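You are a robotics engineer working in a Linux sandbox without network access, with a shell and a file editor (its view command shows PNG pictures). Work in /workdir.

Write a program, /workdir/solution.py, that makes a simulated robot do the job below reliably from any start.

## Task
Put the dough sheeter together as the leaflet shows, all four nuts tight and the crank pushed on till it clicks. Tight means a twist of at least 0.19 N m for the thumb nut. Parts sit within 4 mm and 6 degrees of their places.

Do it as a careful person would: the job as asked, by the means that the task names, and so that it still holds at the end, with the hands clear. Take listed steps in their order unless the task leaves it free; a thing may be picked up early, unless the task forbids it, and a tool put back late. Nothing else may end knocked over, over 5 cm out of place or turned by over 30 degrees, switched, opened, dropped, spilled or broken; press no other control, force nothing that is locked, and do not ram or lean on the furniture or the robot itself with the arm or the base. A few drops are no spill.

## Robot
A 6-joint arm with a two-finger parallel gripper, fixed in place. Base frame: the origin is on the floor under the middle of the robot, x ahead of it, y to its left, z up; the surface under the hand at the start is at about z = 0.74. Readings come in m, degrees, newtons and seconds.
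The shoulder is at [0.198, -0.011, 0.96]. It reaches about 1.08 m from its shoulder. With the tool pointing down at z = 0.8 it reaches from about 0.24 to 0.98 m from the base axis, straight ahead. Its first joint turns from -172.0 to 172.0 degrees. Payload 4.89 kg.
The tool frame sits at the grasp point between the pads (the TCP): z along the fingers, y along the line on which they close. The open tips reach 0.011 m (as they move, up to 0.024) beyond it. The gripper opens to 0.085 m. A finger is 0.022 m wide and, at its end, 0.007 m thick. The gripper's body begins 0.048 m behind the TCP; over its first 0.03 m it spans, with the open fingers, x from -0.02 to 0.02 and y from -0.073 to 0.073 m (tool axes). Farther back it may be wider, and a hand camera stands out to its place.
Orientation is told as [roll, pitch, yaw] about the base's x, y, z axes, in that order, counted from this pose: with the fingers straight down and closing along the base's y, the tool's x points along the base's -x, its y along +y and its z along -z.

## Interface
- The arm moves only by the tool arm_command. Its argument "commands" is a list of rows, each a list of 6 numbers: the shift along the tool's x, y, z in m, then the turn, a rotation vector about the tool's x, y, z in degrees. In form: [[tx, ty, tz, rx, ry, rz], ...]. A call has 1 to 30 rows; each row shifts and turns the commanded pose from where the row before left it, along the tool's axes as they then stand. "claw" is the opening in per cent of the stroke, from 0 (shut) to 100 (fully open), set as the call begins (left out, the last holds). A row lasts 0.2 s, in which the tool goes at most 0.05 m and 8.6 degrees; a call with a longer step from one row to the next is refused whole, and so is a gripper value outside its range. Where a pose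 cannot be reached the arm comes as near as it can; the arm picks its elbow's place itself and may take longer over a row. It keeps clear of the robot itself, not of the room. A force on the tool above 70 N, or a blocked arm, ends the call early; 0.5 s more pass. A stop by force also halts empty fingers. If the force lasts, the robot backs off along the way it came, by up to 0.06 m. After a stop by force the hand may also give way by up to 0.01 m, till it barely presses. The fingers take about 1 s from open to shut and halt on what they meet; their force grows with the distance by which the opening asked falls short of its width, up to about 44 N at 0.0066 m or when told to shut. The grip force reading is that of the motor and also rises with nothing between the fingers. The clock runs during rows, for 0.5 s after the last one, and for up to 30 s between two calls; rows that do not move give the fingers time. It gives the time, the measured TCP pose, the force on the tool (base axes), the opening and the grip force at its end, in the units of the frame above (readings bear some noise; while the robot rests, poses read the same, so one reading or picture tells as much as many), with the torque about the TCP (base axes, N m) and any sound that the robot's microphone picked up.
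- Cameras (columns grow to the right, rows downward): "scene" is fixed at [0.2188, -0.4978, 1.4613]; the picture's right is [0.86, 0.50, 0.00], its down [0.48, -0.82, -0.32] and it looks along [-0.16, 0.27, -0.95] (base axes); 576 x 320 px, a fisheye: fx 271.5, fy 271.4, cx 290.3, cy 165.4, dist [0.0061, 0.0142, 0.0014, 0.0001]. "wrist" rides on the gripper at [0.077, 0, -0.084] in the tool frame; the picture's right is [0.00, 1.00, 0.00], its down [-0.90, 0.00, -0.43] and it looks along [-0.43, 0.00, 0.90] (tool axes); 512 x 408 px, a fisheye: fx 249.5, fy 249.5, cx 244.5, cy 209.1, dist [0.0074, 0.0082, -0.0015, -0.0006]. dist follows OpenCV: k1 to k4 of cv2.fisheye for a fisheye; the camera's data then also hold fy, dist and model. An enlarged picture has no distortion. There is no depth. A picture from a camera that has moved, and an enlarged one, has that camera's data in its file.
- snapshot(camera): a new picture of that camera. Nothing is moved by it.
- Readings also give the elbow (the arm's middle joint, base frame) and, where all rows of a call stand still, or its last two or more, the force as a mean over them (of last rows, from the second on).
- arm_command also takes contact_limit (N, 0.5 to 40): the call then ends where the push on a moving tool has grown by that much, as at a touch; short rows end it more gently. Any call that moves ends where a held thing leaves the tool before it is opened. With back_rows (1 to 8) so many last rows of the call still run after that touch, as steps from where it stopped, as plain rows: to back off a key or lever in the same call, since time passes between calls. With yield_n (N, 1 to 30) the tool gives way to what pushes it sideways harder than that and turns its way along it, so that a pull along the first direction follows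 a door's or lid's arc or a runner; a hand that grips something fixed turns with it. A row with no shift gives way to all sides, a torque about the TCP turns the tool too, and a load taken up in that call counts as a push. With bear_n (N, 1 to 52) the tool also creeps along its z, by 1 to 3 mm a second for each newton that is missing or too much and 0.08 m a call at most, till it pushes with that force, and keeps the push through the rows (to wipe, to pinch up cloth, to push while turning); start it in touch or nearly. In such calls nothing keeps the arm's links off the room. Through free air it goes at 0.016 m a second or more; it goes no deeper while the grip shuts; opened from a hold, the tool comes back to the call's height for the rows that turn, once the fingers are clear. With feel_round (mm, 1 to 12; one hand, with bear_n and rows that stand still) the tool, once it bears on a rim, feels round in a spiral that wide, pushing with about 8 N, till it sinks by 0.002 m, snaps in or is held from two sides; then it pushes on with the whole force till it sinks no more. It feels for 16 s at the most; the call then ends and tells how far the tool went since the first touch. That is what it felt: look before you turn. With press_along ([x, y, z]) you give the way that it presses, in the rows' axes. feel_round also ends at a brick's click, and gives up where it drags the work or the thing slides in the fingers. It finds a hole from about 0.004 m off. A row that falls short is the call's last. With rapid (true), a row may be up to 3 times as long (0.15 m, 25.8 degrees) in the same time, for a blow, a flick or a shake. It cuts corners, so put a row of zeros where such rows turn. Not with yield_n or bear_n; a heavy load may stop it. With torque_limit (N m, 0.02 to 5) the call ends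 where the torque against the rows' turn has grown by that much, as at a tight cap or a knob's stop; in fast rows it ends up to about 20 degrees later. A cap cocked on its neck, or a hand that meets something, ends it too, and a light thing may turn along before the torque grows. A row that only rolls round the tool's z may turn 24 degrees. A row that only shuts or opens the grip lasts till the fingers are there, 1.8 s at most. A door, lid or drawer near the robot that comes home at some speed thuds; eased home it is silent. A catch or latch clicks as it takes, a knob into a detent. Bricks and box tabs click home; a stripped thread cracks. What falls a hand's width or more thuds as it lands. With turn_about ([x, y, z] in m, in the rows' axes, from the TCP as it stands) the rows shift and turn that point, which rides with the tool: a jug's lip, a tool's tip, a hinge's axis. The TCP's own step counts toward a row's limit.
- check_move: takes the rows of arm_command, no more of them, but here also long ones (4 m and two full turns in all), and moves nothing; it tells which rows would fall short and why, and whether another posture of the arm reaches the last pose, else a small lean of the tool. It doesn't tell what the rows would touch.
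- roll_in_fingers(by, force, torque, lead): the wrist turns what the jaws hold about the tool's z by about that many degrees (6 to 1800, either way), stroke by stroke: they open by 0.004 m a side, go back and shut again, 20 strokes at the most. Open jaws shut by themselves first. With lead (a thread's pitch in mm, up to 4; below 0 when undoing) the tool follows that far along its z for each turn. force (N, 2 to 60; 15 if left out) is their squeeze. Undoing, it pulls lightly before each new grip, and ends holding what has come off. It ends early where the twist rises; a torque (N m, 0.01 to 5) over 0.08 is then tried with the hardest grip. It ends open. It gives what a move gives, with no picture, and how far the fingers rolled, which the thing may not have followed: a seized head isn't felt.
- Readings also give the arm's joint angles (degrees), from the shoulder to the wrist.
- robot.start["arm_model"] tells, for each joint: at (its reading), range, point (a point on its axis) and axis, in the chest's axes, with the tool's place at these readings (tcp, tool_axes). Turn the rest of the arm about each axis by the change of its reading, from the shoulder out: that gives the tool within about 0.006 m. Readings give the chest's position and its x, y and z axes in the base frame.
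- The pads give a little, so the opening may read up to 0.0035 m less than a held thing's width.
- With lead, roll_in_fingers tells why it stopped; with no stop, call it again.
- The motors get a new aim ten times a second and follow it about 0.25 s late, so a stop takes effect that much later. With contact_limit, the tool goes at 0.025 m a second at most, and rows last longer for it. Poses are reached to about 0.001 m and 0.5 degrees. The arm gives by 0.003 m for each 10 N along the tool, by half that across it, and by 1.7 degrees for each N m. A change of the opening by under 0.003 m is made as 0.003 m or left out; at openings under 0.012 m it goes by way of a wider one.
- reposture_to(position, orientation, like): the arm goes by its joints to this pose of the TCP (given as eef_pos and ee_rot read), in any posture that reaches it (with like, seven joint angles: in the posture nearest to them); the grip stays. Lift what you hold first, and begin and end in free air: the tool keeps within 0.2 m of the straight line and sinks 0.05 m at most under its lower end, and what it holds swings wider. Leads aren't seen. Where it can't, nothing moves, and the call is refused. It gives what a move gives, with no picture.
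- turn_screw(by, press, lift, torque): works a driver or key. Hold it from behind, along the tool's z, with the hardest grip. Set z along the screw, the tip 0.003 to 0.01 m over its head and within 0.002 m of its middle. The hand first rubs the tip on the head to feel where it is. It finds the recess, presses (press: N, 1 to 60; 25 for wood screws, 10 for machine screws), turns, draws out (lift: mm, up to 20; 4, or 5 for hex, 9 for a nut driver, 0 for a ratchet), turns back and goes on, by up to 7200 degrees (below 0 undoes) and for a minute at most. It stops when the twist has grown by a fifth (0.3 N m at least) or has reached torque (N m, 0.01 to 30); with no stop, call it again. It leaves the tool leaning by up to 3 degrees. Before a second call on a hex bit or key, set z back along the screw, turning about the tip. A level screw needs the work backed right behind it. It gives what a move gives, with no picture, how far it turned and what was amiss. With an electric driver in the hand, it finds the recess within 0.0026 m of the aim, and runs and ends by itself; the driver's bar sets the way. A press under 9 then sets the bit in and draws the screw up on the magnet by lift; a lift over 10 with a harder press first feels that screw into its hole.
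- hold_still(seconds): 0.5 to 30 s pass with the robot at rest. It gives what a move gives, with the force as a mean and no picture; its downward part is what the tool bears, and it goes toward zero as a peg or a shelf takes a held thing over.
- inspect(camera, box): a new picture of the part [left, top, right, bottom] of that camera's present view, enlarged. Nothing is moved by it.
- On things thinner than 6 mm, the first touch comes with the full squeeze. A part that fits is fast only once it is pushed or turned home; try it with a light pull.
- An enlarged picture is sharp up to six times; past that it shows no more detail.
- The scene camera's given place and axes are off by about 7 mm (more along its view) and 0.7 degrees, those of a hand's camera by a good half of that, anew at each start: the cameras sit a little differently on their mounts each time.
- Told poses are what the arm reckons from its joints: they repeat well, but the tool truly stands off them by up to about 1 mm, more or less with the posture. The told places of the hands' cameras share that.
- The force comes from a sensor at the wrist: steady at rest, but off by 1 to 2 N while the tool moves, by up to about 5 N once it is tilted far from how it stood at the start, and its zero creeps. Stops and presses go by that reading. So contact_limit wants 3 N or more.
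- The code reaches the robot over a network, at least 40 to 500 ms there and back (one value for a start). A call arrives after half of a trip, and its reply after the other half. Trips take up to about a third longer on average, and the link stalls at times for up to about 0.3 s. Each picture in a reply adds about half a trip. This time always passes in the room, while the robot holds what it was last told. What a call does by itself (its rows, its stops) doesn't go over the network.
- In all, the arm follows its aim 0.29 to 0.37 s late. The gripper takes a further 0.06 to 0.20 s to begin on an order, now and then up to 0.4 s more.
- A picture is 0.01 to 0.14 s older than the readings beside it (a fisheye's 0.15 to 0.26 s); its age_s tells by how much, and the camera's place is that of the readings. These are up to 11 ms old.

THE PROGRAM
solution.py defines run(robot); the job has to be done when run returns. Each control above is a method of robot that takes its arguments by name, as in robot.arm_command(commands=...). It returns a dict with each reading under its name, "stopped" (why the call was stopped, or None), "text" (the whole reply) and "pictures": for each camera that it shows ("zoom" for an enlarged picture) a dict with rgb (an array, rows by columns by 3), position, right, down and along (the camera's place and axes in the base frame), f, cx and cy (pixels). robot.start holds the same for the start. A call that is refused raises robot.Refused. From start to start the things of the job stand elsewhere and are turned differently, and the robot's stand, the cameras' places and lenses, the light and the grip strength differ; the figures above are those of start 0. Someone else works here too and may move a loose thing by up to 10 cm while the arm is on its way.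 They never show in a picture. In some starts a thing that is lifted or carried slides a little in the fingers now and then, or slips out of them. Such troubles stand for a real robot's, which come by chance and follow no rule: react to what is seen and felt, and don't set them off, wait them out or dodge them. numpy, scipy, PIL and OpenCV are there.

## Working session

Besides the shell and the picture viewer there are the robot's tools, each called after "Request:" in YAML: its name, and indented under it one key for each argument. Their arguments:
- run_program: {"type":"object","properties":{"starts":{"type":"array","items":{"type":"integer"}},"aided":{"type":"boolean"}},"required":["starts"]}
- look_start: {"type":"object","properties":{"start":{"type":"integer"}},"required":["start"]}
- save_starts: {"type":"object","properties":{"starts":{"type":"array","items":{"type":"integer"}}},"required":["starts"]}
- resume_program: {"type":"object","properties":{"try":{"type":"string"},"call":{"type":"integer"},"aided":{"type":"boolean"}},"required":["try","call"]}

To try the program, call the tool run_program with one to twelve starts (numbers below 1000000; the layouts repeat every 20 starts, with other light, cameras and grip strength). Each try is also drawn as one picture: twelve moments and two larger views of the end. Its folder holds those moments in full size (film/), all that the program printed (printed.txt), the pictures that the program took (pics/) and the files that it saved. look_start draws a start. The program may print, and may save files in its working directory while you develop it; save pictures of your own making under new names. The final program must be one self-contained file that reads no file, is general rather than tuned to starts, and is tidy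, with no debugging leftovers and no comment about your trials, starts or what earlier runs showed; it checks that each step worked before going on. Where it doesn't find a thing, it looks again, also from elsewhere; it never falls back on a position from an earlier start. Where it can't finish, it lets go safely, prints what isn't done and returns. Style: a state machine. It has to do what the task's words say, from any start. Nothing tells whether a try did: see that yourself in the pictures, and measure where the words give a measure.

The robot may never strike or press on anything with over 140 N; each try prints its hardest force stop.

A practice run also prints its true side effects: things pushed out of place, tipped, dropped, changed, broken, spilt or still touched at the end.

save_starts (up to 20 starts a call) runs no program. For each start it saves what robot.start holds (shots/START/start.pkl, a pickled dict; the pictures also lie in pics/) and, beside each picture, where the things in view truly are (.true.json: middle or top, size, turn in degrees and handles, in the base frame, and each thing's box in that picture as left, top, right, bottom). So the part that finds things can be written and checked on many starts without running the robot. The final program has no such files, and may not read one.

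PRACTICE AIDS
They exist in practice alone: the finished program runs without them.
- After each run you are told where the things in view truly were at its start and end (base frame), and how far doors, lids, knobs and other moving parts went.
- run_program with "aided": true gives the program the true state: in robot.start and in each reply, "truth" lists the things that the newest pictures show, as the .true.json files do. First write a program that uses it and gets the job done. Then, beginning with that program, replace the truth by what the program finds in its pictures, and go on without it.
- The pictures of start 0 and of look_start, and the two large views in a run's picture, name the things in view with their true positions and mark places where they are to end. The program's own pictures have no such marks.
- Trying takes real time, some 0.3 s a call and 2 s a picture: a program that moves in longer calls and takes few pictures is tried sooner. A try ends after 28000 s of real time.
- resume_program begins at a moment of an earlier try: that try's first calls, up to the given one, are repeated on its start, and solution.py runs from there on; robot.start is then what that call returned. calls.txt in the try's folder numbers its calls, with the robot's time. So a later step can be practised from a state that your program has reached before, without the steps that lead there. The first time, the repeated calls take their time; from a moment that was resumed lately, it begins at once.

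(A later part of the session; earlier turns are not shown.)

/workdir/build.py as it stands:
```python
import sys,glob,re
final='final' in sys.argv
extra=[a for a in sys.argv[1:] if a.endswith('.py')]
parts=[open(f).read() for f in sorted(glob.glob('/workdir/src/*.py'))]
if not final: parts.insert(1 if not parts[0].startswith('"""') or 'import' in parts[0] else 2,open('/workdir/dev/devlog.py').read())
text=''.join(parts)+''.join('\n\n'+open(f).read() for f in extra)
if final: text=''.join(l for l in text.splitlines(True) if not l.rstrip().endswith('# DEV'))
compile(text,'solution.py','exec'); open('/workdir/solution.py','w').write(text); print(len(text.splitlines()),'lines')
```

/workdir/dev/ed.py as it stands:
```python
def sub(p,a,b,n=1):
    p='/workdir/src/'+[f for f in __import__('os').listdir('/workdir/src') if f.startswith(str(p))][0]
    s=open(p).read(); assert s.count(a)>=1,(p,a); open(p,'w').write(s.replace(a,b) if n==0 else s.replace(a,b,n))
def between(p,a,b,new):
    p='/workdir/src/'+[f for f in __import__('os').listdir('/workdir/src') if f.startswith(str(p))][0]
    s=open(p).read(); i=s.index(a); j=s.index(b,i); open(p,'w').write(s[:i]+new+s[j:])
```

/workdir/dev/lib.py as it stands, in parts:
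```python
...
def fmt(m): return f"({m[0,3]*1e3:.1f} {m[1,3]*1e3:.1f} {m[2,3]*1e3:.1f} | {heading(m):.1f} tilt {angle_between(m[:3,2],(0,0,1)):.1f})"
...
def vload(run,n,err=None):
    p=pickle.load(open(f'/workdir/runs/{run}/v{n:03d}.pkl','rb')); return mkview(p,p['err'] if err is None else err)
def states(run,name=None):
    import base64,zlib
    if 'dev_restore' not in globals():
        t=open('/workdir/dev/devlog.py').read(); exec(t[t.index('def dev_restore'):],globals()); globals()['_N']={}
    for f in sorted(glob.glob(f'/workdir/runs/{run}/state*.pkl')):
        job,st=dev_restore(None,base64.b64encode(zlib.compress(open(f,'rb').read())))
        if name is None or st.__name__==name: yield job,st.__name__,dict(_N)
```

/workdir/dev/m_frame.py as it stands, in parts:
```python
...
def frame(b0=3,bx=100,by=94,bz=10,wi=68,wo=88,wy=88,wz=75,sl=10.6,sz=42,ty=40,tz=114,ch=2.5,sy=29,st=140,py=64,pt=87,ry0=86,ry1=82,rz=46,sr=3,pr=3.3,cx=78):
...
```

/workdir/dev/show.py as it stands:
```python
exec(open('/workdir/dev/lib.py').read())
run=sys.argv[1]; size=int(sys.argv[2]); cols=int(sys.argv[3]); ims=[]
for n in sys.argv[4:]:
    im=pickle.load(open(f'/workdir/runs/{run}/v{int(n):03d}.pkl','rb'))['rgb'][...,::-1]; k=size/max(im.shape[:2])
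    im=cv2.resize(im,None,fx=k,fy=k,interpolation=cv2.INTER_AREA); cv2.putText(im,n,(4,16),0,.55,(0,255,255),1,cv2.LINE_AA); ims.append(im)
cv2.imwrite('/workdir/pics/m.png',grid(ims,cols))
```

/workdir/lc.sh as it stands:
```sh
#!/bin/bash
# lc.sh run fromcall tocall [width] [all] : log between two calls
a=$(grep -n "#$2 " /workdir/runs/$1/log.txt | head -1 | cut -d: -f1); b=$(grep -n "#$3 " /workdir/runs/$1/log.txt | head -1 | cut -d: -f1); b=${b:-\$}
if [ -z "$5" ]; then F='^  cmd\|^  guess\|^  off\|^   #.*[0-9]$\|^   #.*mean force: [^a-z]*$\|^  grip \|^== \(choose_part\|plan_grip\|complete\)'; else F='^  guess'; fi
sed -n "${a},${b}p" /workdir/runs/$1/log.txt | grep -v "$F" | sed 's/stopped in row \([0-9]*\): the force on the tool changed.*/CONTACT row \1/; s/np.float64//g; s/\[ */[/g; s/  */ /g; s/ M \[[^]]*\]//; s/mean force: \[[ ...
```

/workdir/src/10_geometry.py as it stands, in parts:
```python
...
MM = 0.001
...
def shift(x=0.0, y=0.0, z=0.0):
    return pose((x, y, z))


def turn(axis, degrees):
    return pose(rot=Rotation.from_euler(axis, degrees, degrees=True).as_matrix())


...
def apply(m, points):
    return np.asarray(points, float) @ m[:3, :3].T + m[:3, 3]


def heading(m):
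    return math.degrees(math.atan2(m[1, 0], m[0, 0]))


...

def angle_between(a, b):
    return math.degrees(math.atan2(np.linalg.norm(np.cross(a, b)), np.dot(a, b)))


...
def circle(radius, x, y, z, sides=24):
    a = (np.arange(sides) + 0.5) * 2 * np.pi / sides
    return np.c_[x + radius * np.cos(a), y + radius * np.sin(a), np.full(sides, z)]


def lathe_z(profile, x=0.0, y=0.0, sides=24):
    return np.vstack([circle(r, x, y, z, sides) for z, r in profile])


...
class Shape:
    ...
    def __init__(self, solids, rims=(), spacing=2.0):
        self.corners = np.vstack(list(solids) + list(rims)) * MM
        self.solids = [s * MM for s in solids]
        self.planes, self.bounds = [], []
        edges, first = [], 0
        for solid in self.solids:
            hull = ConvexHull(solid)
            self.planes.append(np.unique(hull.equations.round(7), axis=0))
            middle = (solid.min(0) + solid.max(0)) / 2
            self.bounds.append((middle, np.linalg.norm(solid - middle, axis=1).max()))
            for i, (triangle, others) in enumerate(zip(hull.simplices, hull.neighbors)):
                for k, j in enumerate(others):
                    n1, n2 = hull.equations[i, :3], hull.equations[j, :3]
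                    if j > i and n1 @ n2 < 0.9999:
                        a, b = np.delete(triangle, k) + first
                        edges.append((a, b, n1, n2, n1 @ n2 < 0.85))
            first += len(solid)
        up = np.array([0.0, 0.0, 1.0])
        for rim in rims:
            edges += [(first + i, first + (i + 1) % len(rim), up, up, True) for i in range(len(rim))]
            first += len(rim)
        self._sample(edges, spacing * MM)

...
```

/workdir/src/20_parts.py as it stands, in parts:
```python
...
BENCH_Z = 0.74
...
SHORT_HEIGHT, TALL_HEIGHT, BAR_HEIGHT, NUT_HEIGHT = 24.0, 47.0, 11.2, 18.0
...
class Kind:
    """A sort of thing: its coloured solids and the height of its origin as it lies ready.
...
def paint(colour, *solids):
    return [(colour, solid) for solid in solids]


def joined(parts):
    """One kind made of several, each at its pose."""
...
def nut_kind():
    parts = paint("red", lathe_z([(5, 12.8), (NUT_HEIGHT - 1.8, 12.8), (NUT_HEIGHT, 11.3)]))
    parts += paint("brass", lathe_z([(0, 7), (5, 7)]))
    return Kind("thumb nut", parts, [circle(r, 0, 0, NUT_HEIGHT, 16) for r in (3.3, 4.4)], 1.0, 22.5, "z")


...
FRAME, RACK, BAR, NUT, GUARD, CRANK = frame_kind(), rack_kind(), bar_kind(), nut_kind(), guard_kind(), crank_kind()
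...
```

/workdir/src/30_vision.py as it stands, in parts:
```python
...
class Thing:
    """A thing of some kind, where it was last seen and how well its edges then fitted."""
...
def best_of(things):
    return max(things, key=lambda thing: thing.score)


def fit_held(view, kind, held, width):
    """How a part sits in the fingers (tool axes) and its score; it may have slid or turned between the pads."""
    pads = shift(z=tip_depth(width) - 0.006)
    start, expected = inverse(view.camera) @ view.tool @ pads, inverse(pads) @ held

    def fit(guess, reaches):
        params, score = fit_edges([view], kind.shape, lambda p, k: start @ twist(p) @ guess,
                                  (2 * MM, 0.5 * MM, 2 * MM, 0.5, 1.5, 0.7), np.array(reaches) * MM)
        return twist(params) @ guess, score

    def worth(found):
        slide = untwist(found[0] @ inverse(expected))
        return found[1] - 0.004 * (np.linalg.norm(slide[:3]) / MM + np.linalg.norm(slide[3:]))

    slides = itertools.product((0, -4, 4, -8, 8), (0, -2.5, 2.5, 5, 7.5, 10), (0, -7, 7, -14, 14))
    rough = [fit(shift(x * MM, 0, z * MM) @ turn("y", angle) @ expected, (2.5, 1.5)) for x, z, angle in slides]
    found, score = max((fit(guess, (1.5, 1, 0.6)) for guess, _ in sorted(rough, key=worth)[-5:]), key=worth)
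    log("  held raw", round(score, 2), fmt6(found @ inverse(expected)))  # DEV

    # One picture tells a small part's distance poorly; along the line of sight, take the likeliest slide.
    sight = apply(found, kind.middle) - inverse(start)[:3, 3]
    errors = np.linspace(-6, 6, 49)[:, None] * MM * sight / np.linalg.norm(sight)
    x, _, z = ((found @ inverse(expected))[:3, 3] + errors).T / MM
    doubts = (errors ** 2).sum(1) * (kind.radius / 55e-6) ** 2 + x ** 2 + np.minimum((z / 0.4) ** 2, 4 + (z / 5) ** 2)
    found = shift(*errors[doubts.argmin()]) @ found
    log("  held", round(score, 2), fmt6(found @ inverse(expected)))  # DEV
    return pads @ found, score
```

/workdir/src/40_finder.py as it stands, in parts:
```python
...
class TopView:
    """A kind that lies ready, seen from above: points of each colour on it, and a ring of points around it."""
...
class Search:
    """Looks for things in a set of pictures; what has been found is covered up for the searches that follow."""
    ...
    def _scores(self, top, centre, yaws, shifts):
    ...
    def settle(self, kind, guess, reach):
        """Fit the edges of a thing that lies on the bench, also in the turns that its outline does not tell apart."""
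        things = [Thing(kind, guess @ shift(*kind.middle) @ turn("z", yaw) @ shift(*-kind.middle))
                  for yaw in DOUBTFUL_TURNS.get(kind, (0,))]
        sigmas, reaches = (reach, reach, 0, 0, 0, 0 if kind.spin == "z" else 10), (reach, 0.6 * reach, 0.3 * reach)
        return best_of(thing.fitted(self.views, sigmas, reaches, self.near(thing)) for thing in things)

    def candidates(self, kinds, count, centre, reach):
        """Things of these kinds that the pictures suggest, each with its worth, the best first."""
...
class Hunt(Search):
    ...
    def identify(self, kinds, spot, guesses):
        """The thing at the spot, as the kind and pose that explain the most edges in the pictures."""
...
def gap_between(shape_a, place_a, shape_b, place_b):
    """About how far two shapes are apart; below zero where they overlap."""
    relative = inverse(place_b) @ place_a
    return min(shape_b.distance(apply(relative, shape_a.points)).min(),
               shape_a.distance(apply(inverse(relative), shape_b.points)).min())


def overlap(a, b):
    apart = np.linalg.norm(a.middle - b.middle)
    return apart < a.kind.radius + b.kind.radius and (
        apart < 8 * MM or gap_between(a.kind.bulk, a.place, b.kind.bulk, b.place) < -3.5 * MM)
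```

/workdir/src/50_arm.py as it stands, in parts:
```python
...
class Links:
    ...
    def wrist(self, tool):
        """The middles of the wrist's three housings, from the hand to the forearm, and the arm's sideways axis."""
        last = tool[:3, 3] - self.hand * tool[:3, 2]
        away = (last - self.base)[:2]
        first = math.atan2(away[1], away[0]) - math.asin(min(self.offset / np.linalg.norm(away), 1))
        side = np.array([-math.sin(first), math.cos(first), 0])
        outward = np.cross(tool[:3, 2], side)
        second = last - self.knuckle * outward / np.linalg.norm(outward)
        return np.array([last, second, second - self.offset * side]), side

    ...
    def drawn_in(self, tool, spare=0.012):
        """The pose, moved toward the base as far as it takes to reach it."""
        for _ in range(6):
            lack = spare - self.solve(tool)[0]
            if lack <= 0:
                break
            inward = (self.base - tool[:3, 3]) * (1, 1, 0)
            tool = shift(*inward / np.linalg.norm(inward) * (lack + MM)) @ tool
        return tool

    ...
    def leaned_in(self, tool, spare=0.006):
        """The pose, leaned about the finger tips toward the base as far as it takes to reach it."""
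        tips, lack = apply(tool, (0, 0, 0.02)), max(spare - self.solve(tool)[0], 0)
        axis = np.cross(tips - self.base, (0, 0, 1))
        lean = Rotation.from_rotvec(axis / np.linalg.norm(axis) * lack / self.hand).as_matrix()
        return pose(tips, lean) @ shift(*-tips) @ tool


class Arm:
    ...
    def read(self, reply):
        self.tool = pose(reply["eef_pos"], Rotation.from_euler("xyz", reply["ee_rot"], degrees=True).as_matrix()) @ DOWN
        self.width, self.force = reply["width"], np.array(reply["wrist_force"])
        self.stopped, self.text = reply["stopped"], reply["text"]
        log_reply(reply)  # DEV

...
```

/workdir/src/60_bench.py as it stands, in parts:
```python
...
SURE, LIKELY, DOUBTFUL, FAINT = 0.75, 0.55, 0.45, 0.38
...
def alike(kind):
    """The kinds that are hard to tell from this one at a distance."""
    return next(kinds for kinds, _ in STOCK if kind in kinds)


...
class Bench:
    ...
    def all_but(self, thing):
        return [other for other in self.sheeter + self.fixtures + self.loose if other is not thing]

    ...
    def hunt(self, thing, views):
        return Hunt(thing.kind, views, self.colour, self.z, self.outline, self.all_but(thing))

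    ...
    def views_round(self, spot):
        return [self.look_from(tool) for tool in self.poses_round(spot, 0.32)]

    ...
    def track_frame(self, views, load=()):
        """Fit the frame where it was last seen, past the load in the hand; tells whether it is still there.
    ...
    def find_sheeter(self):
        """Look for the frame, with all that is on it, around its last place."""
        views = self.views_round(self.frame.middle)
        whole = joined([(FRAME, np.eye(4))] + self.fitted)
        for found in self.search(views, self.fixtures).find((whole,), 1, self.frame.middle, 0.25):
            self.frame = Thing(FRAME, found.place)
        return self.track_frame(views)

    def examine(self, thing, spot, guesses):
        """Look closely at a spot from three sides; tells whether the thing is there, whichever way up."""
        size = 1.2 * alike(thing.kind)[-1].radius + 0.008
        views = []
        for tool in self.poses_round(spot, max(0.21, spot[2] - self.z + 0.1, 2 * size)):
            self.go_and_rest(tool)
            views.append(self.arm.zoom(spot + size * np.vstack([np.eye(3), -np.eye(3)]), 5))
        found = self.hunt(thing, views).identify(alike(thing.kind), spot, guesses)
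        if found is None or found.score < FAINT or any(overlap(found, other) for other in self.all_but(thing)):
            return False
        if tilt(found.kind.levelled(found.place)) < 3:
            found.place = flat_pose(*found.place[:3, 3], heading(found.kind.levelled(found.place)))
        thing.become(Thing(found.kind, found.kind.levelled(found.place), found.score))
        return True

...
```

View /workdir/pics/m.png

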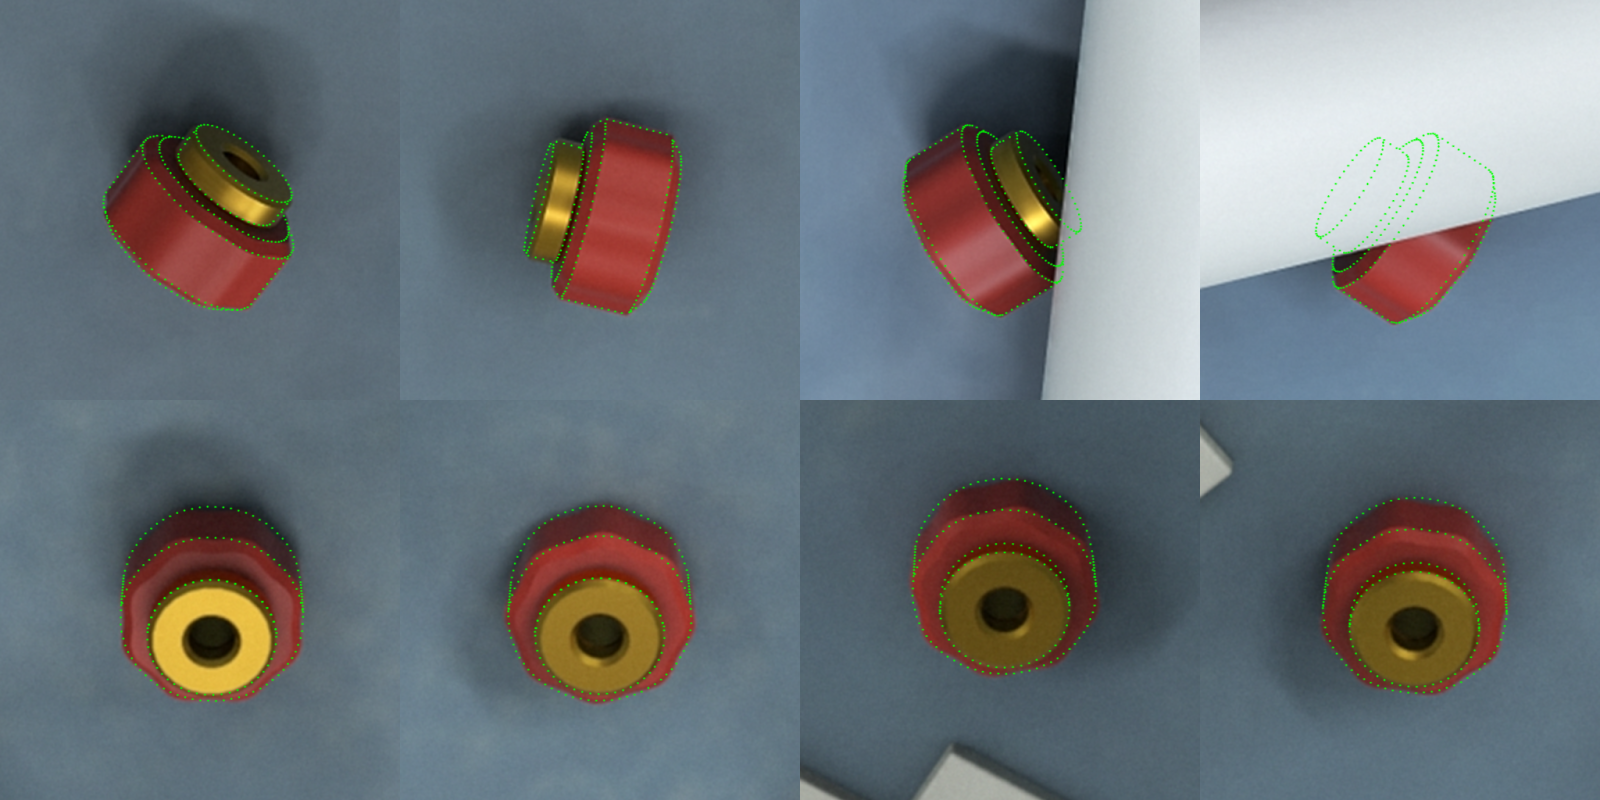

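```bash
cd /workdir && cat > /tmp/e4.py <<'EOF'
exec(open('/workdir/dev/ed.py').read())
sub(10,'''        up = np.array([0.0, 0.0, 1.0])
        for rim in rims:
            edges += [(first + i, first + (i + 1) % len(rim), up, up, True) for i in range(len(rim))]
''','''        for rim in rims:
            out = unit(np.cross(rim[1] - rim[0], rim[2] - rim[1]))
            edges += [(first + i, first + (i + 1) % len(rim), out, out, True) for i in range(len(rim))]
''')
sub(10,'''def angle_between(a, b):''','''def unit(vector):
    return vector / np.linalg.norm(vector)


def angle_between(a, b):''')
sub(20,'''    parts += paint("brass", lathe_z([(0, 7), (5, 7)]))
    return Kind("thumb nut", parts, [circle(r, 0, 0, NUT_HEIGHT, 16) for r in (3.3, 4.4)], 1.0, 22.5, "z")''','''    parts += paint("brass", lathe_z([(0, 8.8), (5, 8.8)]))
    rims = [circle(r, 0, 0, NUT_HEIGHT, 16) for r in (3.3, 4.4)] + [circle(4, 0, 0, 0, 16)[::-1]]
    return Kind("thumb nut", parts, rims, 1.0, 22.5, "z")''')
sub(50,'self.knuckle * outward / np.linalg.norm(outward)','self.knuckle * unit(outward)')
sub(50,'shift(*inward / np.linalg.norm(inward) * (lack + MM))','shift(*unit(inward) * (lack + MM))')
sub(50,'axis / np.linalg.norm(axis) * lack','unit(axis) * lack')
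sub(30,'sight / np.linalg.norm(sight)','unit(sight)')
EOF
python3 /tmp/e4.py; cat > dev/t19.py <<'EOF'
exec(open('/workdir/dev/lib.py').read())
def log(*a): print(*a)
for run,ns,call,spot in (('027_start7',(158,159,160),688,(280.3,-718.91,754.04)),('027_start7',(164,165,166),725,(273,-586,750)),('027_start7',(176,177,178),782,(273,-586,750)),('027_start10',(77,78,79),297,(673.38,-286.7,748.59)),('027_start10',(82,83,84),312,(418,-525,750)),('027_start9',(61,62,63),232,(337.09,-375.21,754.9))):
    job=[j for j,n,N in states(run) if N['call']-1==call][0]; b=job.bench
    V=[vload(run,n) for n in ns]; spot=np.array(spot)*MM
    f=b.hunt(job.part,V).identify(alike(job.part.kind),spot,[])
    print([(o.kind.name,fmt(o.place),round(gap_between(f.kind.bulk,f.place,o.kind.bulk,o.place)*1e3,1)) for o in b.all_but(job.part) if overlap(f,o)])
EOF
python3 dev/t19.py; python3 dev/show.py 027_start9 400 3 61 62 63
```

```text
  identify 72 
    thumb nut 0.58 135 (281.6 -719.1 757.4 | 62.6 tilt 179.3) 
    thumb nut 0.47 55 (282.5 -719.3 736.1 | 39.0 tilt 4.3)
[]
  identify 72 
    thumb nut 0.56 122 (272.2 -586.5 757.2 | 29.7 tilt 179.2) 
    thumb nut 0.46 47 (273.3 -586.6 736.4 | 21.9 tilt 5.0)
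[]
  identify 72 
    thumb nut 0.62 171 (273.6 -585.3 757.2 | 139.2 tilt 177.4)
[]
  identify 72 
    thumb nut 0.57 128 (664.0 -291.7 751.9 | -168.5 tilt 88.5) 
    thumb nut 0.40 1 (664.8 -291.3 751.8 | -142.2 tilt 77.1) 
    thumb nut 0.37 -21 (681.6 -282.7 750.3 | 15.4 tilt 85.5)
[]
  identify 72 
    thumb nut 0.56 124 (418.6 -524.9 740.9 | -104.0 tilt 2.8) 
    thumb nut 0.35 -41 (421.1 -527.6 761.5 | 113.5 tilt 162.4) 
    thumb nut 0.34 -48 (419.3 -524.5 761.7 | -118.3 tilt 177.7)
[]
  identify 72 
    tall block 0.63 308 (324.6 -360.1 755.3 | 159.4 tilt 91.2) 
    tall block 0.48 110 (358.1 -393.0 754.4 | 1.8 tilt 89.4) 
    tall block 0.48 84 (324.4 -359.7 759.7 | -42.3 tilt 97.9)
[('crank', '(297.1 -327.9 750.9 | -126.3 tilt 0.0)', np.float64(-5.9))]
```

View /workdir/pics/m.png

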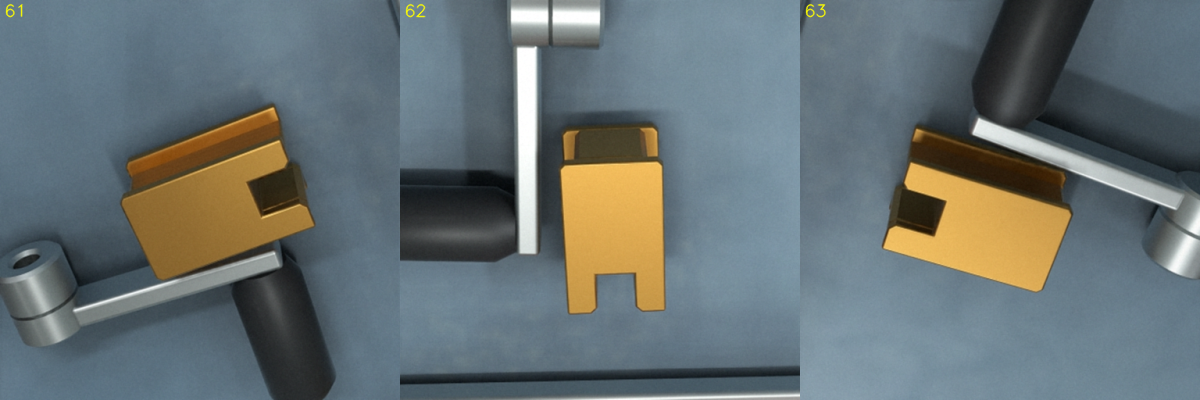

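```bash
cd /workdir && cat > /tmp/e5.py <<'EOF'
exec(open('/workdir/dev/ed.py').read())
sub(60,'''        if found is None or found.score < FAINT or any(overlap(found, other) for other in self.all_but(thing)):
            return False
''','''        if found is None or found.score < FAINT:
            return False
        if any(overlap(found, other) for other in self.all_but(thing)
               if found.score < LIKELY or other.kind in alike(found.kind)):
            return False
''')
EOF
python3 /tmp/e5.py; python3 dev/t14.py 027_start7 793 | tail -4; grep -n "no room" -B8 runs/027_start7/log.txt | grep "==" | head -3; ./lc.sh 027_start9 44 70 200 | head -20;  grep -B6 "fell short" runs/027_start9/log.txt | cut -c1-330 | head -20
```

```text
   (True, 'reach', 90, 26) 20
   (True, 'room', 90, 26) 52
  turnover -2.21 room 7.6 slant 29 60 rest 90 w 0.026000000000000002
plan True 3.4
1954-== plan_grip thumb nut call 793
p17  track short block 0.95 [0.25 -0.19 -0.14 0. 
== pick short block call 45
 gripped 0.0279 [0.06 -0.2 0.14 -0.1 0.1 -0.16]
== carry short block call 48
 INJECT drop short block 0.073
 #50 t=97.9 [0.6742, -0.4461, 0.8876] [-3.1, 0.6, 4.8] F [0.1, 0.1, -0.5] w 0.0853 0.1 q6 -50.2 heard: thud
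 TROUBLE the held thing left the tool
== recover short block call 51
== look_around short block call 53
p18 p19 p20  spot [634.36 -558.38 751.9 ]
p21 p22   grip 7.8 0.046 1.9
  turnover -0.16 room 8.0 slant 30 60 rest 0 w 0.0274
== approach short block call 153
  cmd 23 [-12.25  70.92   6.13  35.36 -29.91 127.34] {'claw': 53.41176470588235}
   #154 t=370.3 [0.0527, -0.644, 0.9442] [-0.2, -16.1, -25.8] F [0.4, -0.4, -0.8] M [0.04, 0.01, 0.01] w 0.0452 0.1 q6 -82.6 out of reach, approached as far as the arm can: row 13 (row 13: the arm would meet the robot's body; short by 0.004 m and 6.0 degrees)
  off [-35.42 -23.38  14.37 -25.57  12.05 -59.09]
  TROUBLE the arm fell short of a pose
```

```bash
cd /workdir && python3 dev/undefined.py | grep -v "unused local"; python3 build.py dev/x5.py
```

```text
unused globals {'dev_restore', 'run'}
unknown attrs {'dropped', 'done', 'parts', 'astype'}
unused attrs {'persistent_id', 'dev_restore', 'ends', 'fit', 'persistent_load', 'share', 'worth', 'moved', 'misfits'}
2102 lines
```

Request:
run_program:
  starts: [32,15,0,1,7,9,10,4]

```text
start 32: the program ran to its end; ended at 1994 s after 859 calls; force stops 0; side effects: none; picture: runs/028_start32/film.png
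truly, at the start (base frame, m): sheeter frame middle [0.383, -0.435, 0.811], turned -135.0 degrees; short bearing block middle [0.339, -0.248, 0.752], turned -156.0 degrees; tall bearing block middle [0.521, -0.36, 0.763], turned -50.0 degrees; clamp bar middle [0.6, -0.383, 0.751], turned -2.0 degrees; short bearing block middle [0.117, -0.528, 0.752], turned 100.0 degrees; tall bearing block middle [0.201, -0.401, 0.763], turned -32.0 degrees; clamp bar middle [0.201, -0.49, 0.751], turned -153.0 degrees; white roller middle [0.55, -0.094, 0.771], turned -35.0 degrees; blue roller middle [0.478, -0.051, 0.771], turned -35.0 degrees; green dough table middle [0.692, -0.192, 0.753], turned -38.0 degrees; white dough table middle [0.243, -0.694, 0.753], turned -79.0 degrees; thumb nut middle [0.578, -0.228, 0.749], turned 19.0 degrees; thumb nut middle [0.479, -0.258, 0.749], turned 92.0 degrees; thumb nut middle [0.404, -0.605, 0.749], turned 74.0 degrees; thumb nut middle [0.07, -0.695, 0.749], turned -124.0 degrees; sheeter crank middle [0.276, -0.301, 0.751], turned -41.0 degrees
truly, at the end (base frame, m): sheeter frame middle [0.383, -0.435, 0.811], turned -135.0 degrees; tall bearing block middle [0.438, -0.379, 0.833], turned 45.0 degrees; clamp bar middle [0.438, -0.379, 0.868], turned -135.0 degrees; short bearing block middle [0.327, -0.49, 0.797], turned -135.0 degrees; tall bearing block middle [0.327, -0.49, 0.833], turned 45.0 degrees; clamp bar middle [0.327, -0.489, 0.868], turned 45.0 degrees; white roller middle [0.385, -0.432, 0.802], turned -45.0 degrees; blue roller middle [0.38, -0.438, 0.849], turned 135.0 degrees; green dough table middle [0.335, -0.386, 0.831], turned -135.0 degrees; white dough table middle [0.43, -0.483, 0.831], turned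 45.0 degrees; finger guard middle [0.382, -0.435, 0.885], turned -135.0 degrees; thumb nut middle [0.578, -0.228, 0.749], turned 19.0 degrees; thumb nut middle [0.307, -0.469, 0.878], turned 63.0 degrees; sheeter crank middle [0.27, -0.3, 0.751], turned -40.0 degrees; roller rest middle [0.514, -0.073, 0.757], turned -125.0 degrees
Setback: the arm was stopped: stopped in row 11: the force on the tool changed by as much as was asked; the commanded pose now lies on the row's line, as far along as the tool got
Not done: crank

start 15: the program ran to its end; ended at 1366 s after 638 calls; force stops 0; side effects: none; picture: runs/028_start15/film.png
truly, at the start (base frame, m): sheeter frame middle [0.638, -0.406, 0.811], turned 45.0 degrees; short bearing block middle [0.509, -0.302, 0.752], turned 106.0 degrees; tall bearing block middle [0.328, -0.43, 0.763], turned -75.0 degrees; clamp bar middle [0.421, -0.283, 0.751], turned -140.0 degrees; short bearing block middle [0.312, -0.523, 0.752], turned -128.0 degrees; tall bearing block middle [0.467, -0.456, 0.763], turned -131.0 degrees; clamp bar middle [0.515, -0.677, 0.751], turned -180.0 degrees; white roller middle [0.742, -0.159, 0.771], turned -48.0 degrees; blue roller middle [0.681, -0.102, 0.771], turned -48.0 degrees; green dough table middle [0.782, -0.255, 0.753], turned 43.0 degrees; white dough table middle [0.405, -0.812, 0.753], turned -62.0 degrees; finger guard middle [0.21, -0.614, 0.756], turned 26.0 degrees; thumb nut middle [0.889, -0.349, 0.749], turned -34.0 degrees; thumb nut middle [0.551, -0.237, 0.749], turned -101.0 degrees; thumb nut middle [0.494, -0.539, 0.749], turned -118.0 degrees; thumb nut middle [0.413, -0.602, 0.749], turned -70.0 degrees
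truly, at the end (base frame, m): sheeter frame middle [0.638, -0.406, 0.811], turned 45.0 degrees; short bearing block middle [0.583, -0.461, 0.797], turned 45.0 degrees; tall bearing block middle [0.693, -0.351, 0.833], turned -135.0 degrees; clamp bar middle [0.693, -0.352, 0.868], turned 45.0 degrees; short bearing block middle [0.692, -0.351, 0.797], turned -135.0 degrees; tall bearing block middle [0.582, -0.462, 0.833], turned -135.0 degrees; clamp bar middle [0.583, -0.462, 0.868], turned 45.0 degrees; white roller middle [0.635, -0.409, 0.802], turned 135.0 degrees; blue roller middle [0.639, -0.405, 0.849], turned -45.0 degrees; green dough table middle [0.59, -0.358, 0.831], turned -135.0 degrees; white dough table middle [0.686, -0.455, 0.831], turned 45.0 degrees; finger guard middle [0.638, -0.407, 0.885], turned 45.0 degrees; thumb nut middle [0.889, -0.349, 0.749], turned -34.0 degrees; thumb nut middle [0.551, -0.237, 0.749], turned -101.0 degrees; thumb nut middle [0.562, -0.441, 0.878], turned -110.0 degrees; thumb nut middle [0.413, -0.602, 0.749], turned -70.0 degrees
The dough sheeter is put together.

start 0: the program ran to its end; ended at 1717 s after 790 calls; force stops 0; side effects: none; picture: runs/028_start0/film.png
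truly, at the start (base frame, m): sheeter frame middle [0.435, -0.435, 0.811], turned -135.0 degrees; short bearing block middle [0.428, -0.219, 0.752], turned -39.0 degrees; tall bearing block middle [0.493, -0.039, 0.763], turned -130.0 degrees; clamp bar middle [0.74, -0.402, 0.751], turned 49.0 degrees; short bearing block middle [0.24, -0.409, 0.752], turned -55.0 degrees; tall bearing block middle [0.291, -0.813, 0.763], turned 27.0 degrees; clamp bar middle [0.375, -0.247, 0.751], turned 63.0 degrees; white roller middle [0.59, -0.154, 0.771], turned -49.0 degrees; blue roller middle [0.53, -0.095, 0.771], turned -49.0 degrees; green dough table middle [0.671, -0.22, 0.753], turned 39.0 degrees; white dough table middle [0.278, -0.607, 0.753], turned -141.0 degrees; finger guard middle [0.072, -0.566, 0.756], turned 55.0 degrees; thumb nut middle [0.581, -0.326, 0.749], turned -2.0 degrees; thumb nut middle [0.693, -0.34, 0.749], turned -17.0 degrees; thumb nut middle [0.518, -0.555, 0.749], turned -140.0 degrees; thumb nut middle [0.263, -0.471, 0.749], turned 44.0 degrees
truly, at the end (base frame, m): sheeter frame middle [0.435, -0.435, 0.811], turned -135.0 degrees; short bearing block middle [0.49, -0.379, 0.797], turned 45.0 degrees; tall bearing block middle [0.38, -0.49, 0.833], turned -135.0 degrees; clamp bar middle [0.38, -0.49, 0.868], turned -135.0 degrees; short bearing block middle [0.38, -0.49, 0.797], turned 45.0 degrees; tall bearing block middle [0.49, -0.38, 0.833], turned 45.0 degrees; clamp bar middle [0.49, -0.38, 0.868], turned 45.0 degrees; white roller middle [0.437, -0.432, 0.802], turned -45.0 degrees; blue roller middle [0.433, -0.436, 0.849], turned 135.0 degrees; green dough table middle [0.483, -0.483, 0.831], turned 45.0 degrees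; white dough table middle [0.387, -0.387, 0.831], turned -135.0 degrees; finger guard middle [0.435, -0.436, 0.885], turned 45.0 degrees; thumb nut middle [0.511, -0.4, 0.878], turned -63.0 degrees; thumb nut middle [0.693, -0.34, 0.749], turned -17.0 degrees; thumb nut middle [0.518, -0.555, 0.749], turned -140.0 degrees; thumb nut middle [0.263, -0.471, 0.749], turned 44.0 degrees
Setback: the arm was stopped: stopped in row 5: the held thing left the tool; the commanded pose is now the measured one
Setback: the arm was stopped: stopped in row 11: the force on the tool changed by as much as was asked; the commanded pose now lies on the row's line, as far along as the tool got
Setback: the arm was stopped: stopped in row 13: the held thing left the tool; the commanded pose is now the measured one
Setback: the arm was stopped: stopped in row 6: the held thing left the tool; the commanded pose is now the measured one
Setback: the arm was stopped: stopped in row 15: the force on the tool changed by as much as was asked; the commanded pose now lies on the row's line, as far along as the tool got
Setback: the arm was stopped: stopped in row 12: the held thing left the tool; the commanded pose is now the measured one
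The dough sheeter is put together.

start 1: the program ran to its end; ended at 2204 s after 1032 calls; force stops 0; side effects: none; picture: runs/028_start1/film.png
truly, at the start (base frame, m): sheeter frame middle [0.442, -0.438, 0.811], turned -130.0 degrees; short bearing block middle [0.432, -0.249, 0.752], turned 114.0 degrees; tall bearing block middle [0.185, -0.376, 0.763], turned 80.0 degrees; clamp bar middle [0.517, -0.294, 0.751], turned -122.0 degrees; short bearing block middle [0.136, -0.479, 0.752], turned -35.0 degrees; tall bearing block middle [0.302, -0.569, 0.763], turned -179.0 degrees; clamp bar middle [0.24, -0.733, 0.751], turned 96.0 degrees; white roller middle [0.624, -0.133, 0.771], turned -15.0 degrees; blue roller middle [0.541, -0.117, 0.771], turned -15.0 degrees; green dough table middle [0.775, -0.366, 0.753], turned -76.0 degrees; white dough table middle [0.165, -0.636, 0.753], turned -131.0 degrees; finger guard middle [0.03, -0.574, 0.756], turned -136.0 degrees; thumb nut middle [0.392, -0.601, 0.749], turned 75.0 degrees; thumb nut middle [0.63, -0.297, 0.749], turned -64.0 degrees; thumb nut middle [0.624, -0.471, 0.749], turned 102.0 degrees; thumb nut middle [0.251, -0.489, 0.749], turned 141.0 degrees
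truly, at the end (base frame, m): sheeter frame middle [0.442, -0.438, 0.811], turned -130.0 degrees; short bearing block middle [0.399, -0.191, 0.752], turned 66.0 degrees; tall bearing block middle [0.185, -0.376, 0.763], turned 80.0 degrees; clamp bar middle [0.542, -0.289, 0.75], turned -119.0 degrees; short bearing block middle [0.136, -0.479, 0.752], turned -35.0 degrees; tall bearing block middle [0.316, -0.562, 0.763], turned 150.0 degrees; clamp bar middle [0.24, -0.733, 0.751], turned 96.0 degrees; white roller middle [0.624, -0.133, 0.771], turned -15.0 degrees; blue roller middle [0.541, -0.117, 0.771], turned -15.0 degrees; green dough table middle [0.775, -0.366, 0.753], turned -76.0 degrees; white dough table middle [0.167, -0.625, 0.753], turned -144.0 degrees; finger guard middle [0.028, -0.573, 0.756], turned -140.0 degrees; thumb nut middle [0.392, -0.601, 0.749], turned 75.0 degrees; thumb nut middle [0.63, -0.297, 0.749], turned -64.0 degrees; thumb nut middle [0.625, -0.466, 0.749], turned 118.0 degrees; thumb nut middle [0.251, -0.489, 0.749], turned 141.0 degrees
Setback: the held thing left the tool
Setback: the arm was stopped: stopped in row 5: the held thing left the tool; the commanded pose is now the measured one
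Setback: the held thing left the tool
Setback: the held thing left the tool
gave up clamp bar
Setback: the held thing left the tool
Setback: the held thing left the tool
Setback: the held thing left the tool
Setback: the held thing left the tool
Setback: the arm was stopped: stopped in row 28: the force on the tool changed by as much as was asked; the commanded pose now lies on the row's line, as far along as the tool got
Setback: the arm was stopped: stopped in row 28: the force on the tool changed by as much as was asked; the commanded pose now lies on the row's line, as far along as the tool got
Setback: the arm was stopped: stopped in row 28: the force on the tool changed by as much as was asked; the commanded pose now lies on the row's line, as far along as the tool got

start 7: the program ran to its end; ended at 2294 s after 1044 calls; force stops 0; side effects: none; picture: runs/028_start7/film.png
truly, at the start (base frame, m): sheeter frame middle [0.449, -0.462, 0.811], turned -134.0 degrees; short bearing block middle [0.781, -0.389, 0.752], turned 100.0 degrees; tall bearing block middle [0.58, -0.383, 0.763], turned -67.0 degrees; clamp bar middle [0.388, -0.299, 0.751], turned 178.0 degrees; short bearing block middle [0.456, -0.667, 0.752], turned -123.0 degrees; tall bearing block middle [0.282, -0.558, 0.763], turned -27.0 degrees; clamp bar middle [0.335, -0.619, 0.751], turned 142.0 degrees; white roller middle [0.589, -0.198, 0.771], turned -47.0 degrees; blue roller middle [0.527, -0.141, 0.771], turned -47.0 degrees; green dough table middle [0.687, -0.285, 0.753], turned 46.0 degrees; white dough table middle [0.166, -0.764, 0.753], turned -116.0 degrees; finger guard middle [0.049, -0.667, 0.756], turned 43.0 degrees; thumb nut middle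 [0.696, -0.448, 0.749], turned -42.0 degrees; thumb nut middle [0.797, -0.331, 0.749], turned 147.0 degrees; thumb nut middle [0.289, -0.685, 0.749], turned -12.0 degrees; thumb nut middle [0.344, -0.744, 0.749], turned 34.0 degrees
truly, at the end (base frame, m): sheeter frame middle [0.449, -0.462, 0.811], turned -134.0 degrees; short bearing block middle [0.781, -0.389, 0.752], turned 100.0 degrees; tall bearing block middle [0.586, -0.377, 0.763], turned -66.0 degrees; clamp bar middle [0.389, -0.296, 0.751], turned 176.0 degrees; short bearing block middle [0.418, -0.721, 0.754], turned -9.0 degrees; tall bearing block middle [0.173, -0.561, 0.763], turned -30.0 degrees; clamp bar middle [0.335, -0.619, 0.751], turned 142.0 degrees; white roller middle [0.593, -0.201, 0.771], turned -46.0 degrees; blue roller middle [0.529, -0.145, 0.771], turned -46.0 degrees; green dough table middle [0.687, -0.285, 0.753], turned 46.0 degrees; white dough table middle [0.182, -0.714, 0.753], turned -135.0 degrees; finger guard middle [0.047, -0.668, 0.756], turned 42.0 degrees; thumb nut middle [0.7, -0.086, 0.749], turned 89.0 degrees; thumb nut middle [0.797, -0.331, 0.749], turned 147.0 degrees; thumb nut middle [0.274, -0.536, 0.749], turned -114.0 degrees; thumb nut middle [0.344, -0.744, 0.749], turned 34.0 degrees
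Setback: the held thing left the tool
Setback: the arm fell short of a pose
Setback: the arm fell short of a pose
Setback: the arm fell short of a pose
Setback: the arm fell short of a pose
gave up short block
Setback: the held thing left the tool
Setback: the held thing left the tool
Setback: the held thing left the tool
Setback: the arm was stopped: stopped in row 4: the held thing left the tool; the commanded pose is now the measured one
Setback: the held thing left the tool
Setback: the arm was stopped: stopped in row 5: the held thing left the tool; the commanded pose is now the measured one
Setback: the held thing left the tool
Setback: the held thing left the tool
Setback: the crank was not found
Setback: the arm was stopped: stopped in row 4: the held thing left the tool; the commanded pose is now the measured one
Setback: the crank was not found
Setback: the crank was not found
gave up crank
Setback: the held thing left the tool
Setback: the held thing left the tool
Setback: the held thing left the tool
Setback: the held thing left the tool

start 9: the program ran to its end; ended at 1858 s after 813 calls; force stops 0; side effects: none; picture: runs/028_start9/film.png
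truly, at the start (base frame, m): sheeter frame middle [0.47, -0.47, 0.811], turned -135.0 degrees; short bearing block middle [0.682, -0.444, 0.752], turned -85.0 degrees; tall bearing block middle [0.278, -0.498, 0.763], turned -28.0 degrees; clamp bar middle [0.569, -0.337, 0.751], turned -108.0 degrees; short bearing block middle [0.446, -0.669, 0.752], turned 139.0 degrees; tall bearing block middle [0.444, -0.298, 0.763], turned -129.0 degrees; clamp bar middle [0.381, -0.618, 0.751], turned -138.0 degrees; white roller middle [0.662, -0.139, 0.771], turned -28.0 degrees; blue roller middle [0.585, -0.105, 0.771], turned -28.0 degrees; green dough table middle [0.725, -0.276, 0.753], turned 43.0 degrees; white dough table middle [0.205, -0.793, 0.753], turned -131.0 degrees; finger guard middle [0.164, -0.583, 0.756], turned -25.0 degrees; thumb nut middle [0.562, -0.558, 0.749], turned -137.0 degrees; thumb nut middle [0.769, -0.438, 0.749], turned -163.0 degrees; thumb nut middle [0.352, -0.681, 0.749], turned -137.0 degrees; thumb nut middle [0.634, -0.503, 0.749], turned 48.0 degrees
truly, at the end (base frame, m): sheeter frame middle [0.47, -0.47, 0.811], turned -135.0 degrees; short bearing block middle [0.644, -0.421, 0.752], turned -150.0 degrees; tall bearing block middle [0.27, -0.445, 0.763], turned 30.0 degrees; clamp bar middle [0.578, -0.341, 0.751], turned -108.0 degrees; short bearing block middle [0.446, -0.669, 0.752], turned 139.0 degrees; tall bearing block middle [0.468, -0.247, 0.763], turned -150.0 degrees; clamp bar middle [0.381, -0.618, 0.751], turned -138.0 degrees; white roller middle [0.664, -0.139, 0.771], turned -29.0 degrees; blue roller middle [0.586, -0.106, 0.771], turned -30.0 degrees; green dough table middle [0.757, -0.258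, 0.753], turned 57.0 degrees; white dough table middle [0.218, -0.783, 0.753], turned -125.0 degrees; finger guard middle [0.174, -0.583, 0.756], turned -15.0 degrees; thumb nut middle [0.483, -0.412, 0.765], turned -144.0 degrees; thumb nut middle [0.769, -0.438, 0.749], turned -163.0 degrees; thumb nut middle [0.352, -0.681, 0.749], turned -137.0 degrees; thumb nut middle [0.642, -0.549, 0.749], turned 55.0 degrees
Setback: the held thing left the tool
Setback: the held thing left the tool
Setback: the arm was stopped: stopped in row 5: the held thing left the tool; the commanded pose is now the measured one
Setback: the held thing left the tool
Setback: the held thing left the tool
Setback: the held thing left the tool
Setback: the held thing left the tool
Setback: the held thing left the tool
Setback: the held thing left the tool
Setback: the held thing left the tool
Setback: the held thing left the tool
Setback: the held thing left the tool
Setback: there is no room to grip the thumb nut
Setback: there is no room to grip the thumb nut
Setback: there is no room to grip the thumb nut
Setback: there is no room to grip the thumb nut
gave up thumb nut
Setback: the held thing left the tool

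start 10: the program ran to its end; ended at 1740 s after 863 calls; force stops 0; side effects: none; picture: runs/028_start10/film.png
truly, at the start (base frame, m): sheeter frame middle [0.518, -0.399, 0.811], turned -135.0 degrees; short bearing block middle [0.688, -0.477, 0.752], turned -160.0 degrees; tall bearing block middle [0.539, -0.216, 0.763], turned 155.0 degrees; clamp bar middle [0.711, -0.22, 0.751], turned -76.0 degrees; short bearing block middle [0.311, -0.308, 0.752], turned -23.0 degrees; tall bearing block middle [0.322, -0.391, 0.763], turned 146.0 degrees; clamp bar middle [0.502, -0.628, 0.751], turned 39.0 degrees; white roller middle [0.679, -0.124, 0.771], turned -44.0 degrees; blue roller middle [0.614, -0.071, 0.771], turned -44.0 degrees; green dough table middle [0.864, -0.178, 0.753], turned 120.0 degrees; white dough table middle [0.197, -0.57, 0.753], turned 149.0 degrees; finger guard middle [0.363, -0.698, 0.756], turned 166.0 degrees; thumb nut middle [0.653, -0.303, 0.749], turned -73.0 degrees; thumb nut middle [0.735, -0.422, 0.749], turned -89.0 degrees; thumb nut middle [0.54, -0.562, 0.749], turned -4.0 degrees; thumb nut middle [0.432, -0.593, 0.749], turned 75.0 degrees
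truly, at the end (base frame, m): 
Setback: the held thing left the tool
Setback: the held thing left the tool
Setback: the held thing left the tool
Setback: the held thing left the tool
Setback: the held thing left the tool
Setback: the held thing left the tool
Setback: there is no room to grip the finger guard
Setback: there is no room to grip the finger guard
Setback: there is no room to grip the finger guard
Setback: there is no room to grip the finger guard
gave up finger guard
Setback: the held thing left the tool
Setback: the held thing left the tool
Setback: the held thing left the tool
Setback: the held thing left the tool
Setback: the held thing left the tool
Setback: the held thing left the tool

start 4: the program ran to its end; ended at 1555 s after 986 calls; force stops 0; side effects: none; picture: runs/028_start4/film.png
truly, at the start (base frame, m): sheeter frame middle [0.498, -0.506, 0.811], turned -77.0 degrees; short bearing block middle [0.556, -0.283, 0.752], turned -137.0 degrees; tall bearing block middle [0.381, -0.279, 0.763], turned 53.0 degrees; clamp bar middle [0.77, -0.358, 0.751], turned 146.0 degrees; short bearing block middle [0.258, -0.404, 0.752], turned -59.0 degrees; tall bearing block middle [0.174, -0.431, 0.763], turned -68.0 degrees; clamp bar middle [0.387, -0.664, 0.751], turned -2.0 degrees; white roller middle [0.657, -0.119, 0.771], turned -45.0 degrees; blue roller middle [0.592, -0.065, 0.771], turned -45.0 degrees; green dough table middle [0.681, -0.295, 0.753], turned -122.0 degrees; white dough table middle [0.22, -0.673, 0.753], turned -135.0 degrees; finger guard middle [0.119, -0.596, 0.756], turned 24.0 degrees; thumb nut middle [0.517, -0.226, 0.749], turned 89.0 degrees; thumb nut middle [0.714,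 -0.465, 0.749], turned 36.0 degrees; thumb nut middle [0.337, -0.813, 0.749], turned 74.0 degrees; thumb nut middle [0.33, -0.567, 0.749], turned 132.0 degrees
truly, at the end (base frame, m): sheeter frame middle [0.498, -0.506, 0.811], turned -77.0 degrees; short bearing block middle [0.557, -0.282, 0.752], turned -140.0 degrees; tall bearing block middle [0.381, -0.281, 0.763], turned 52.0 degrees; clamp bar middle [0.77, -0.358, 0.751], turned 146.0 degrees; short bearing block middle [0.259, -0.405, 0.752], turned -60.0 degrees; tall bearing block middle [0.249, -0.372, 0.754], turned -89.0 degrees; clamp bar middle [0.369, -0.647, 0.751], turned -24.0 degrees; white roller middle [0.658, -0.119, 0.771], turned -44.0 degrees; blue roller middle [0.591, -0.066, 0.771], turned -44.0 degrees; green dough table middle [0.645, -0.347, 0.753], turned -110.0 degrees; white dough table middle [0.251, -0.634, 0.753], turned -144.0 degrees; finger guard middle [0.114, -0.596, 0.756], turned 52.0 degrees; thumb nut middle [0.493, -0.203, 0.749], turned 63.0 degrees; thumb nut middle [0.714, -0.465, 0.749], turned 36.0 degrees; thumb nut middle [0.337, -0.813, 0.749], turned 74.0 degrees; thumb nut middle [0.339, -0.479, 0.749], turned -128.0 degrees
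Setback: the held thing left the tool
Setback: the held thing left the tool
Setback: the held thing left the tool
Setback: the held thing left the tool
Setback: the thumb nut was not gripped
Setback: the held thing left the tool
Setback: the held thing left the tool
Setback: the held thing left the tool
Setback: the held thing left the tool
Setback: the held thing left the tool
Setback: the held thing left the tool
Setback: there is no room to grip the tall block
Setback: there is no room to grip the tall block
Setback: there is no room to grip the tall block
Setback: there is no room to grip the tall block
gave up tall block
Setback: the held thing left the tool
Setback: the held thing left the tool
```

```bash
cd /workdir; grep -n "^== " runs/028_start32/log.txt | awk -F'== ' '{print $2}' | sed 's/ call /@/' | tail -110 | tr '\n' ';' | sed 's/ crank//g; s/ finger guard/ G/g' | cut -c1-2200; echo; grep -n "INJECT\|TROUBLE" runs/028_start32/log.txt | cut -c1-150
```

```text
look_around G@481;plan_grip G@501;approach G@501;pick G@507;carry G@510;align G@512;set_down G@515;look_again G@521;plan_grip G@532;find_sheeter G@532;plan_grip G@541;approach G@541;pick G@547;carry G@550;align G@552;insert G@556;check_depth G@557;check_part G@558;complete G@561;choose_part@561;plan_grip@561;approach@561;pick@567;carry@570;align@573;set_down@576;look_again@583;plan_grip@594;find_sheeter@594;plan_grip@603;approach@603;pick@609;carry@612;align@615;insert@619;check_depth@620;feel_round@622;check_depth@623;back_out@625;carry@626;align@628;insert@633;check_depth@634;feel_round@636;check_depth@637;back_out@639;set_down@640;look_again@647;plan_grip@658;approach@658;pick@664;carry@667;align@670;insert@674;check_depth@675;feel_round@677;check_depth@678;back_out@680;carry@681;align@683;insert@687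;check_depth@688;feel_round@690;check_depth@691;back_out@693;set_down@694;look_again@701;plan_grip@712;approach@712;pick@718;carry@721;align@724;insert@728;check_depth@729;feel_round@731;check_depth@732;back_out@734;carry@735;align@737;insert@741;check_depth@742;feel_round@744;check_depth@745;back_out@747;set_down@748;look_again@755;plan_grip@766;approach@766;pick@772;carry@775;align@778;insert@782;check_depth@783;feel_round@785;check_depth@786;back_out@788;carry@789;align@791;insert@795;check_depth@796;feel_round@798;check_depth@799;back_out@801;set_down@802;look_again@809;plan_grip@820;approach@820;pick@826;carry@829;align@832;

192:  INJECT shift short block 0.075 (382.6 -433.9 739.1 | -135.4 tilt 0.0)
346:  INJECT shift white roller 0.072 (383.2 -433.6 739.0 | -135.1 tilt 0.1)
352:  TROUBLE the arm was stopped: stopped in row 11: the force on the tool changed by as much as was asked; the commanded pose now lies on the row's 
673:  INJECT shift clamp bar 0.055 (382.4 -433.7 739.2 | -135.2 tilt 0.3)
885:  INJECT shift thumb nut 0.011 (382.8 -433.5 739.3 | -135.2 tilt 0.2)
1082:  INJECT shift white dough table 0.076 (383.1 -433.9 739.2 | 44.8 tilt 0.2)
1349:  INJECT shift finger guard 0.074 (383.3 -434.5 739.1 | 44.7 tilt 0.3)
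1504:  INJECT shift crank 0.028 (382.4 -434.3 738.6 | 44.8 tilt 0.3)
```

```bash
cd /workdir && cat > /tmp/e6.py <<'EOF'
exec(open('/workdir/dev/ed.py').read())
between(60, '    def find_sheeter(self):', '    def examine(', '''    def find_sheeter(self):
        """Look for the frame, with all that is on it, around its last place and facing about as it did."""
        views, last = self.views_round(self.frame.middle), self.frame.place
        search, whole = self.search(views, self.fixtures), joined([(FRAME, np.eye(4))] + self.fitted)
        places = [last] + [found.place for _, found in search.candidates((whole,), 3, self.frame.middle, 0.25)]
        places = [place @ turn("z", 180 * (place[:3, 0] @ last[:3, 0] < 0)) for place in places]
        self.frame = Thing(FRAME, best_of(search.settle(whole, place, 5 * MM) for place in places).place)
        return self.track_frame(views)

''')
EOF
python3 /tmp/e6.py
cat > dev/t20.py <<'EOF'
exec(open('/workdir/dev/lib.py').read())
import re
top=TopView(FRAME)
for run in sorted(glob.glob('/workdir/runs/02[48]_*')):
    run=run.split('/')[-1]
    S=[(j,N) for j,n,N in itertools.islice(states(run),2)]
    job,N=S[1]; b=job.bench; n=N['pic']-10
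    V=[vload(run,i) for i in range(n-5,n)]
    s=Search(V,b.colour,BENCH_Z)
    c=apply(b.frame.place,np.r_[top.centre[:2],0])[:2]
    sq=np.stack(np.meshgrid(*[np.linspace(-1, 1, 9)] * 2), -1).reshape(-1, 2)*0.02
    sc,_=s._scores(top,c,heading(b.frame.place)+np.array([0,180]),sq)
    print(run,sc.max(1).round(2))
EOF
python3 dev/t20.py
```

```text
024_start20 [0.74 0.51]
024_start21 [0.71 0.5 ]
024_start23 [0.69 0.49]
024_start24 [0.73 0.51]
024_start26 [0.76 0.51]
024_start27 [0.74 0.51]
024_start29 [0.71 0.5 ]
024_start30 [0.76 0.51]
024_start32 [0.75 0.52]
024_start35 [0.66 0.49]
024_start37 [0.63 0.5 ]
024_start39 [0.73 0.51]
028_start0 [0.72 0.5 ]
028_start1 [0.74 0.5 ]
028_start10 [0.75 0.51]
028_start15 [0.67 0.48]
028_start32 [0.75 0.52]
028_start4 [0.71 0.5 ]
028_start7 [0.74 0.49]
028_start9 [0.76 0.5 ]
```

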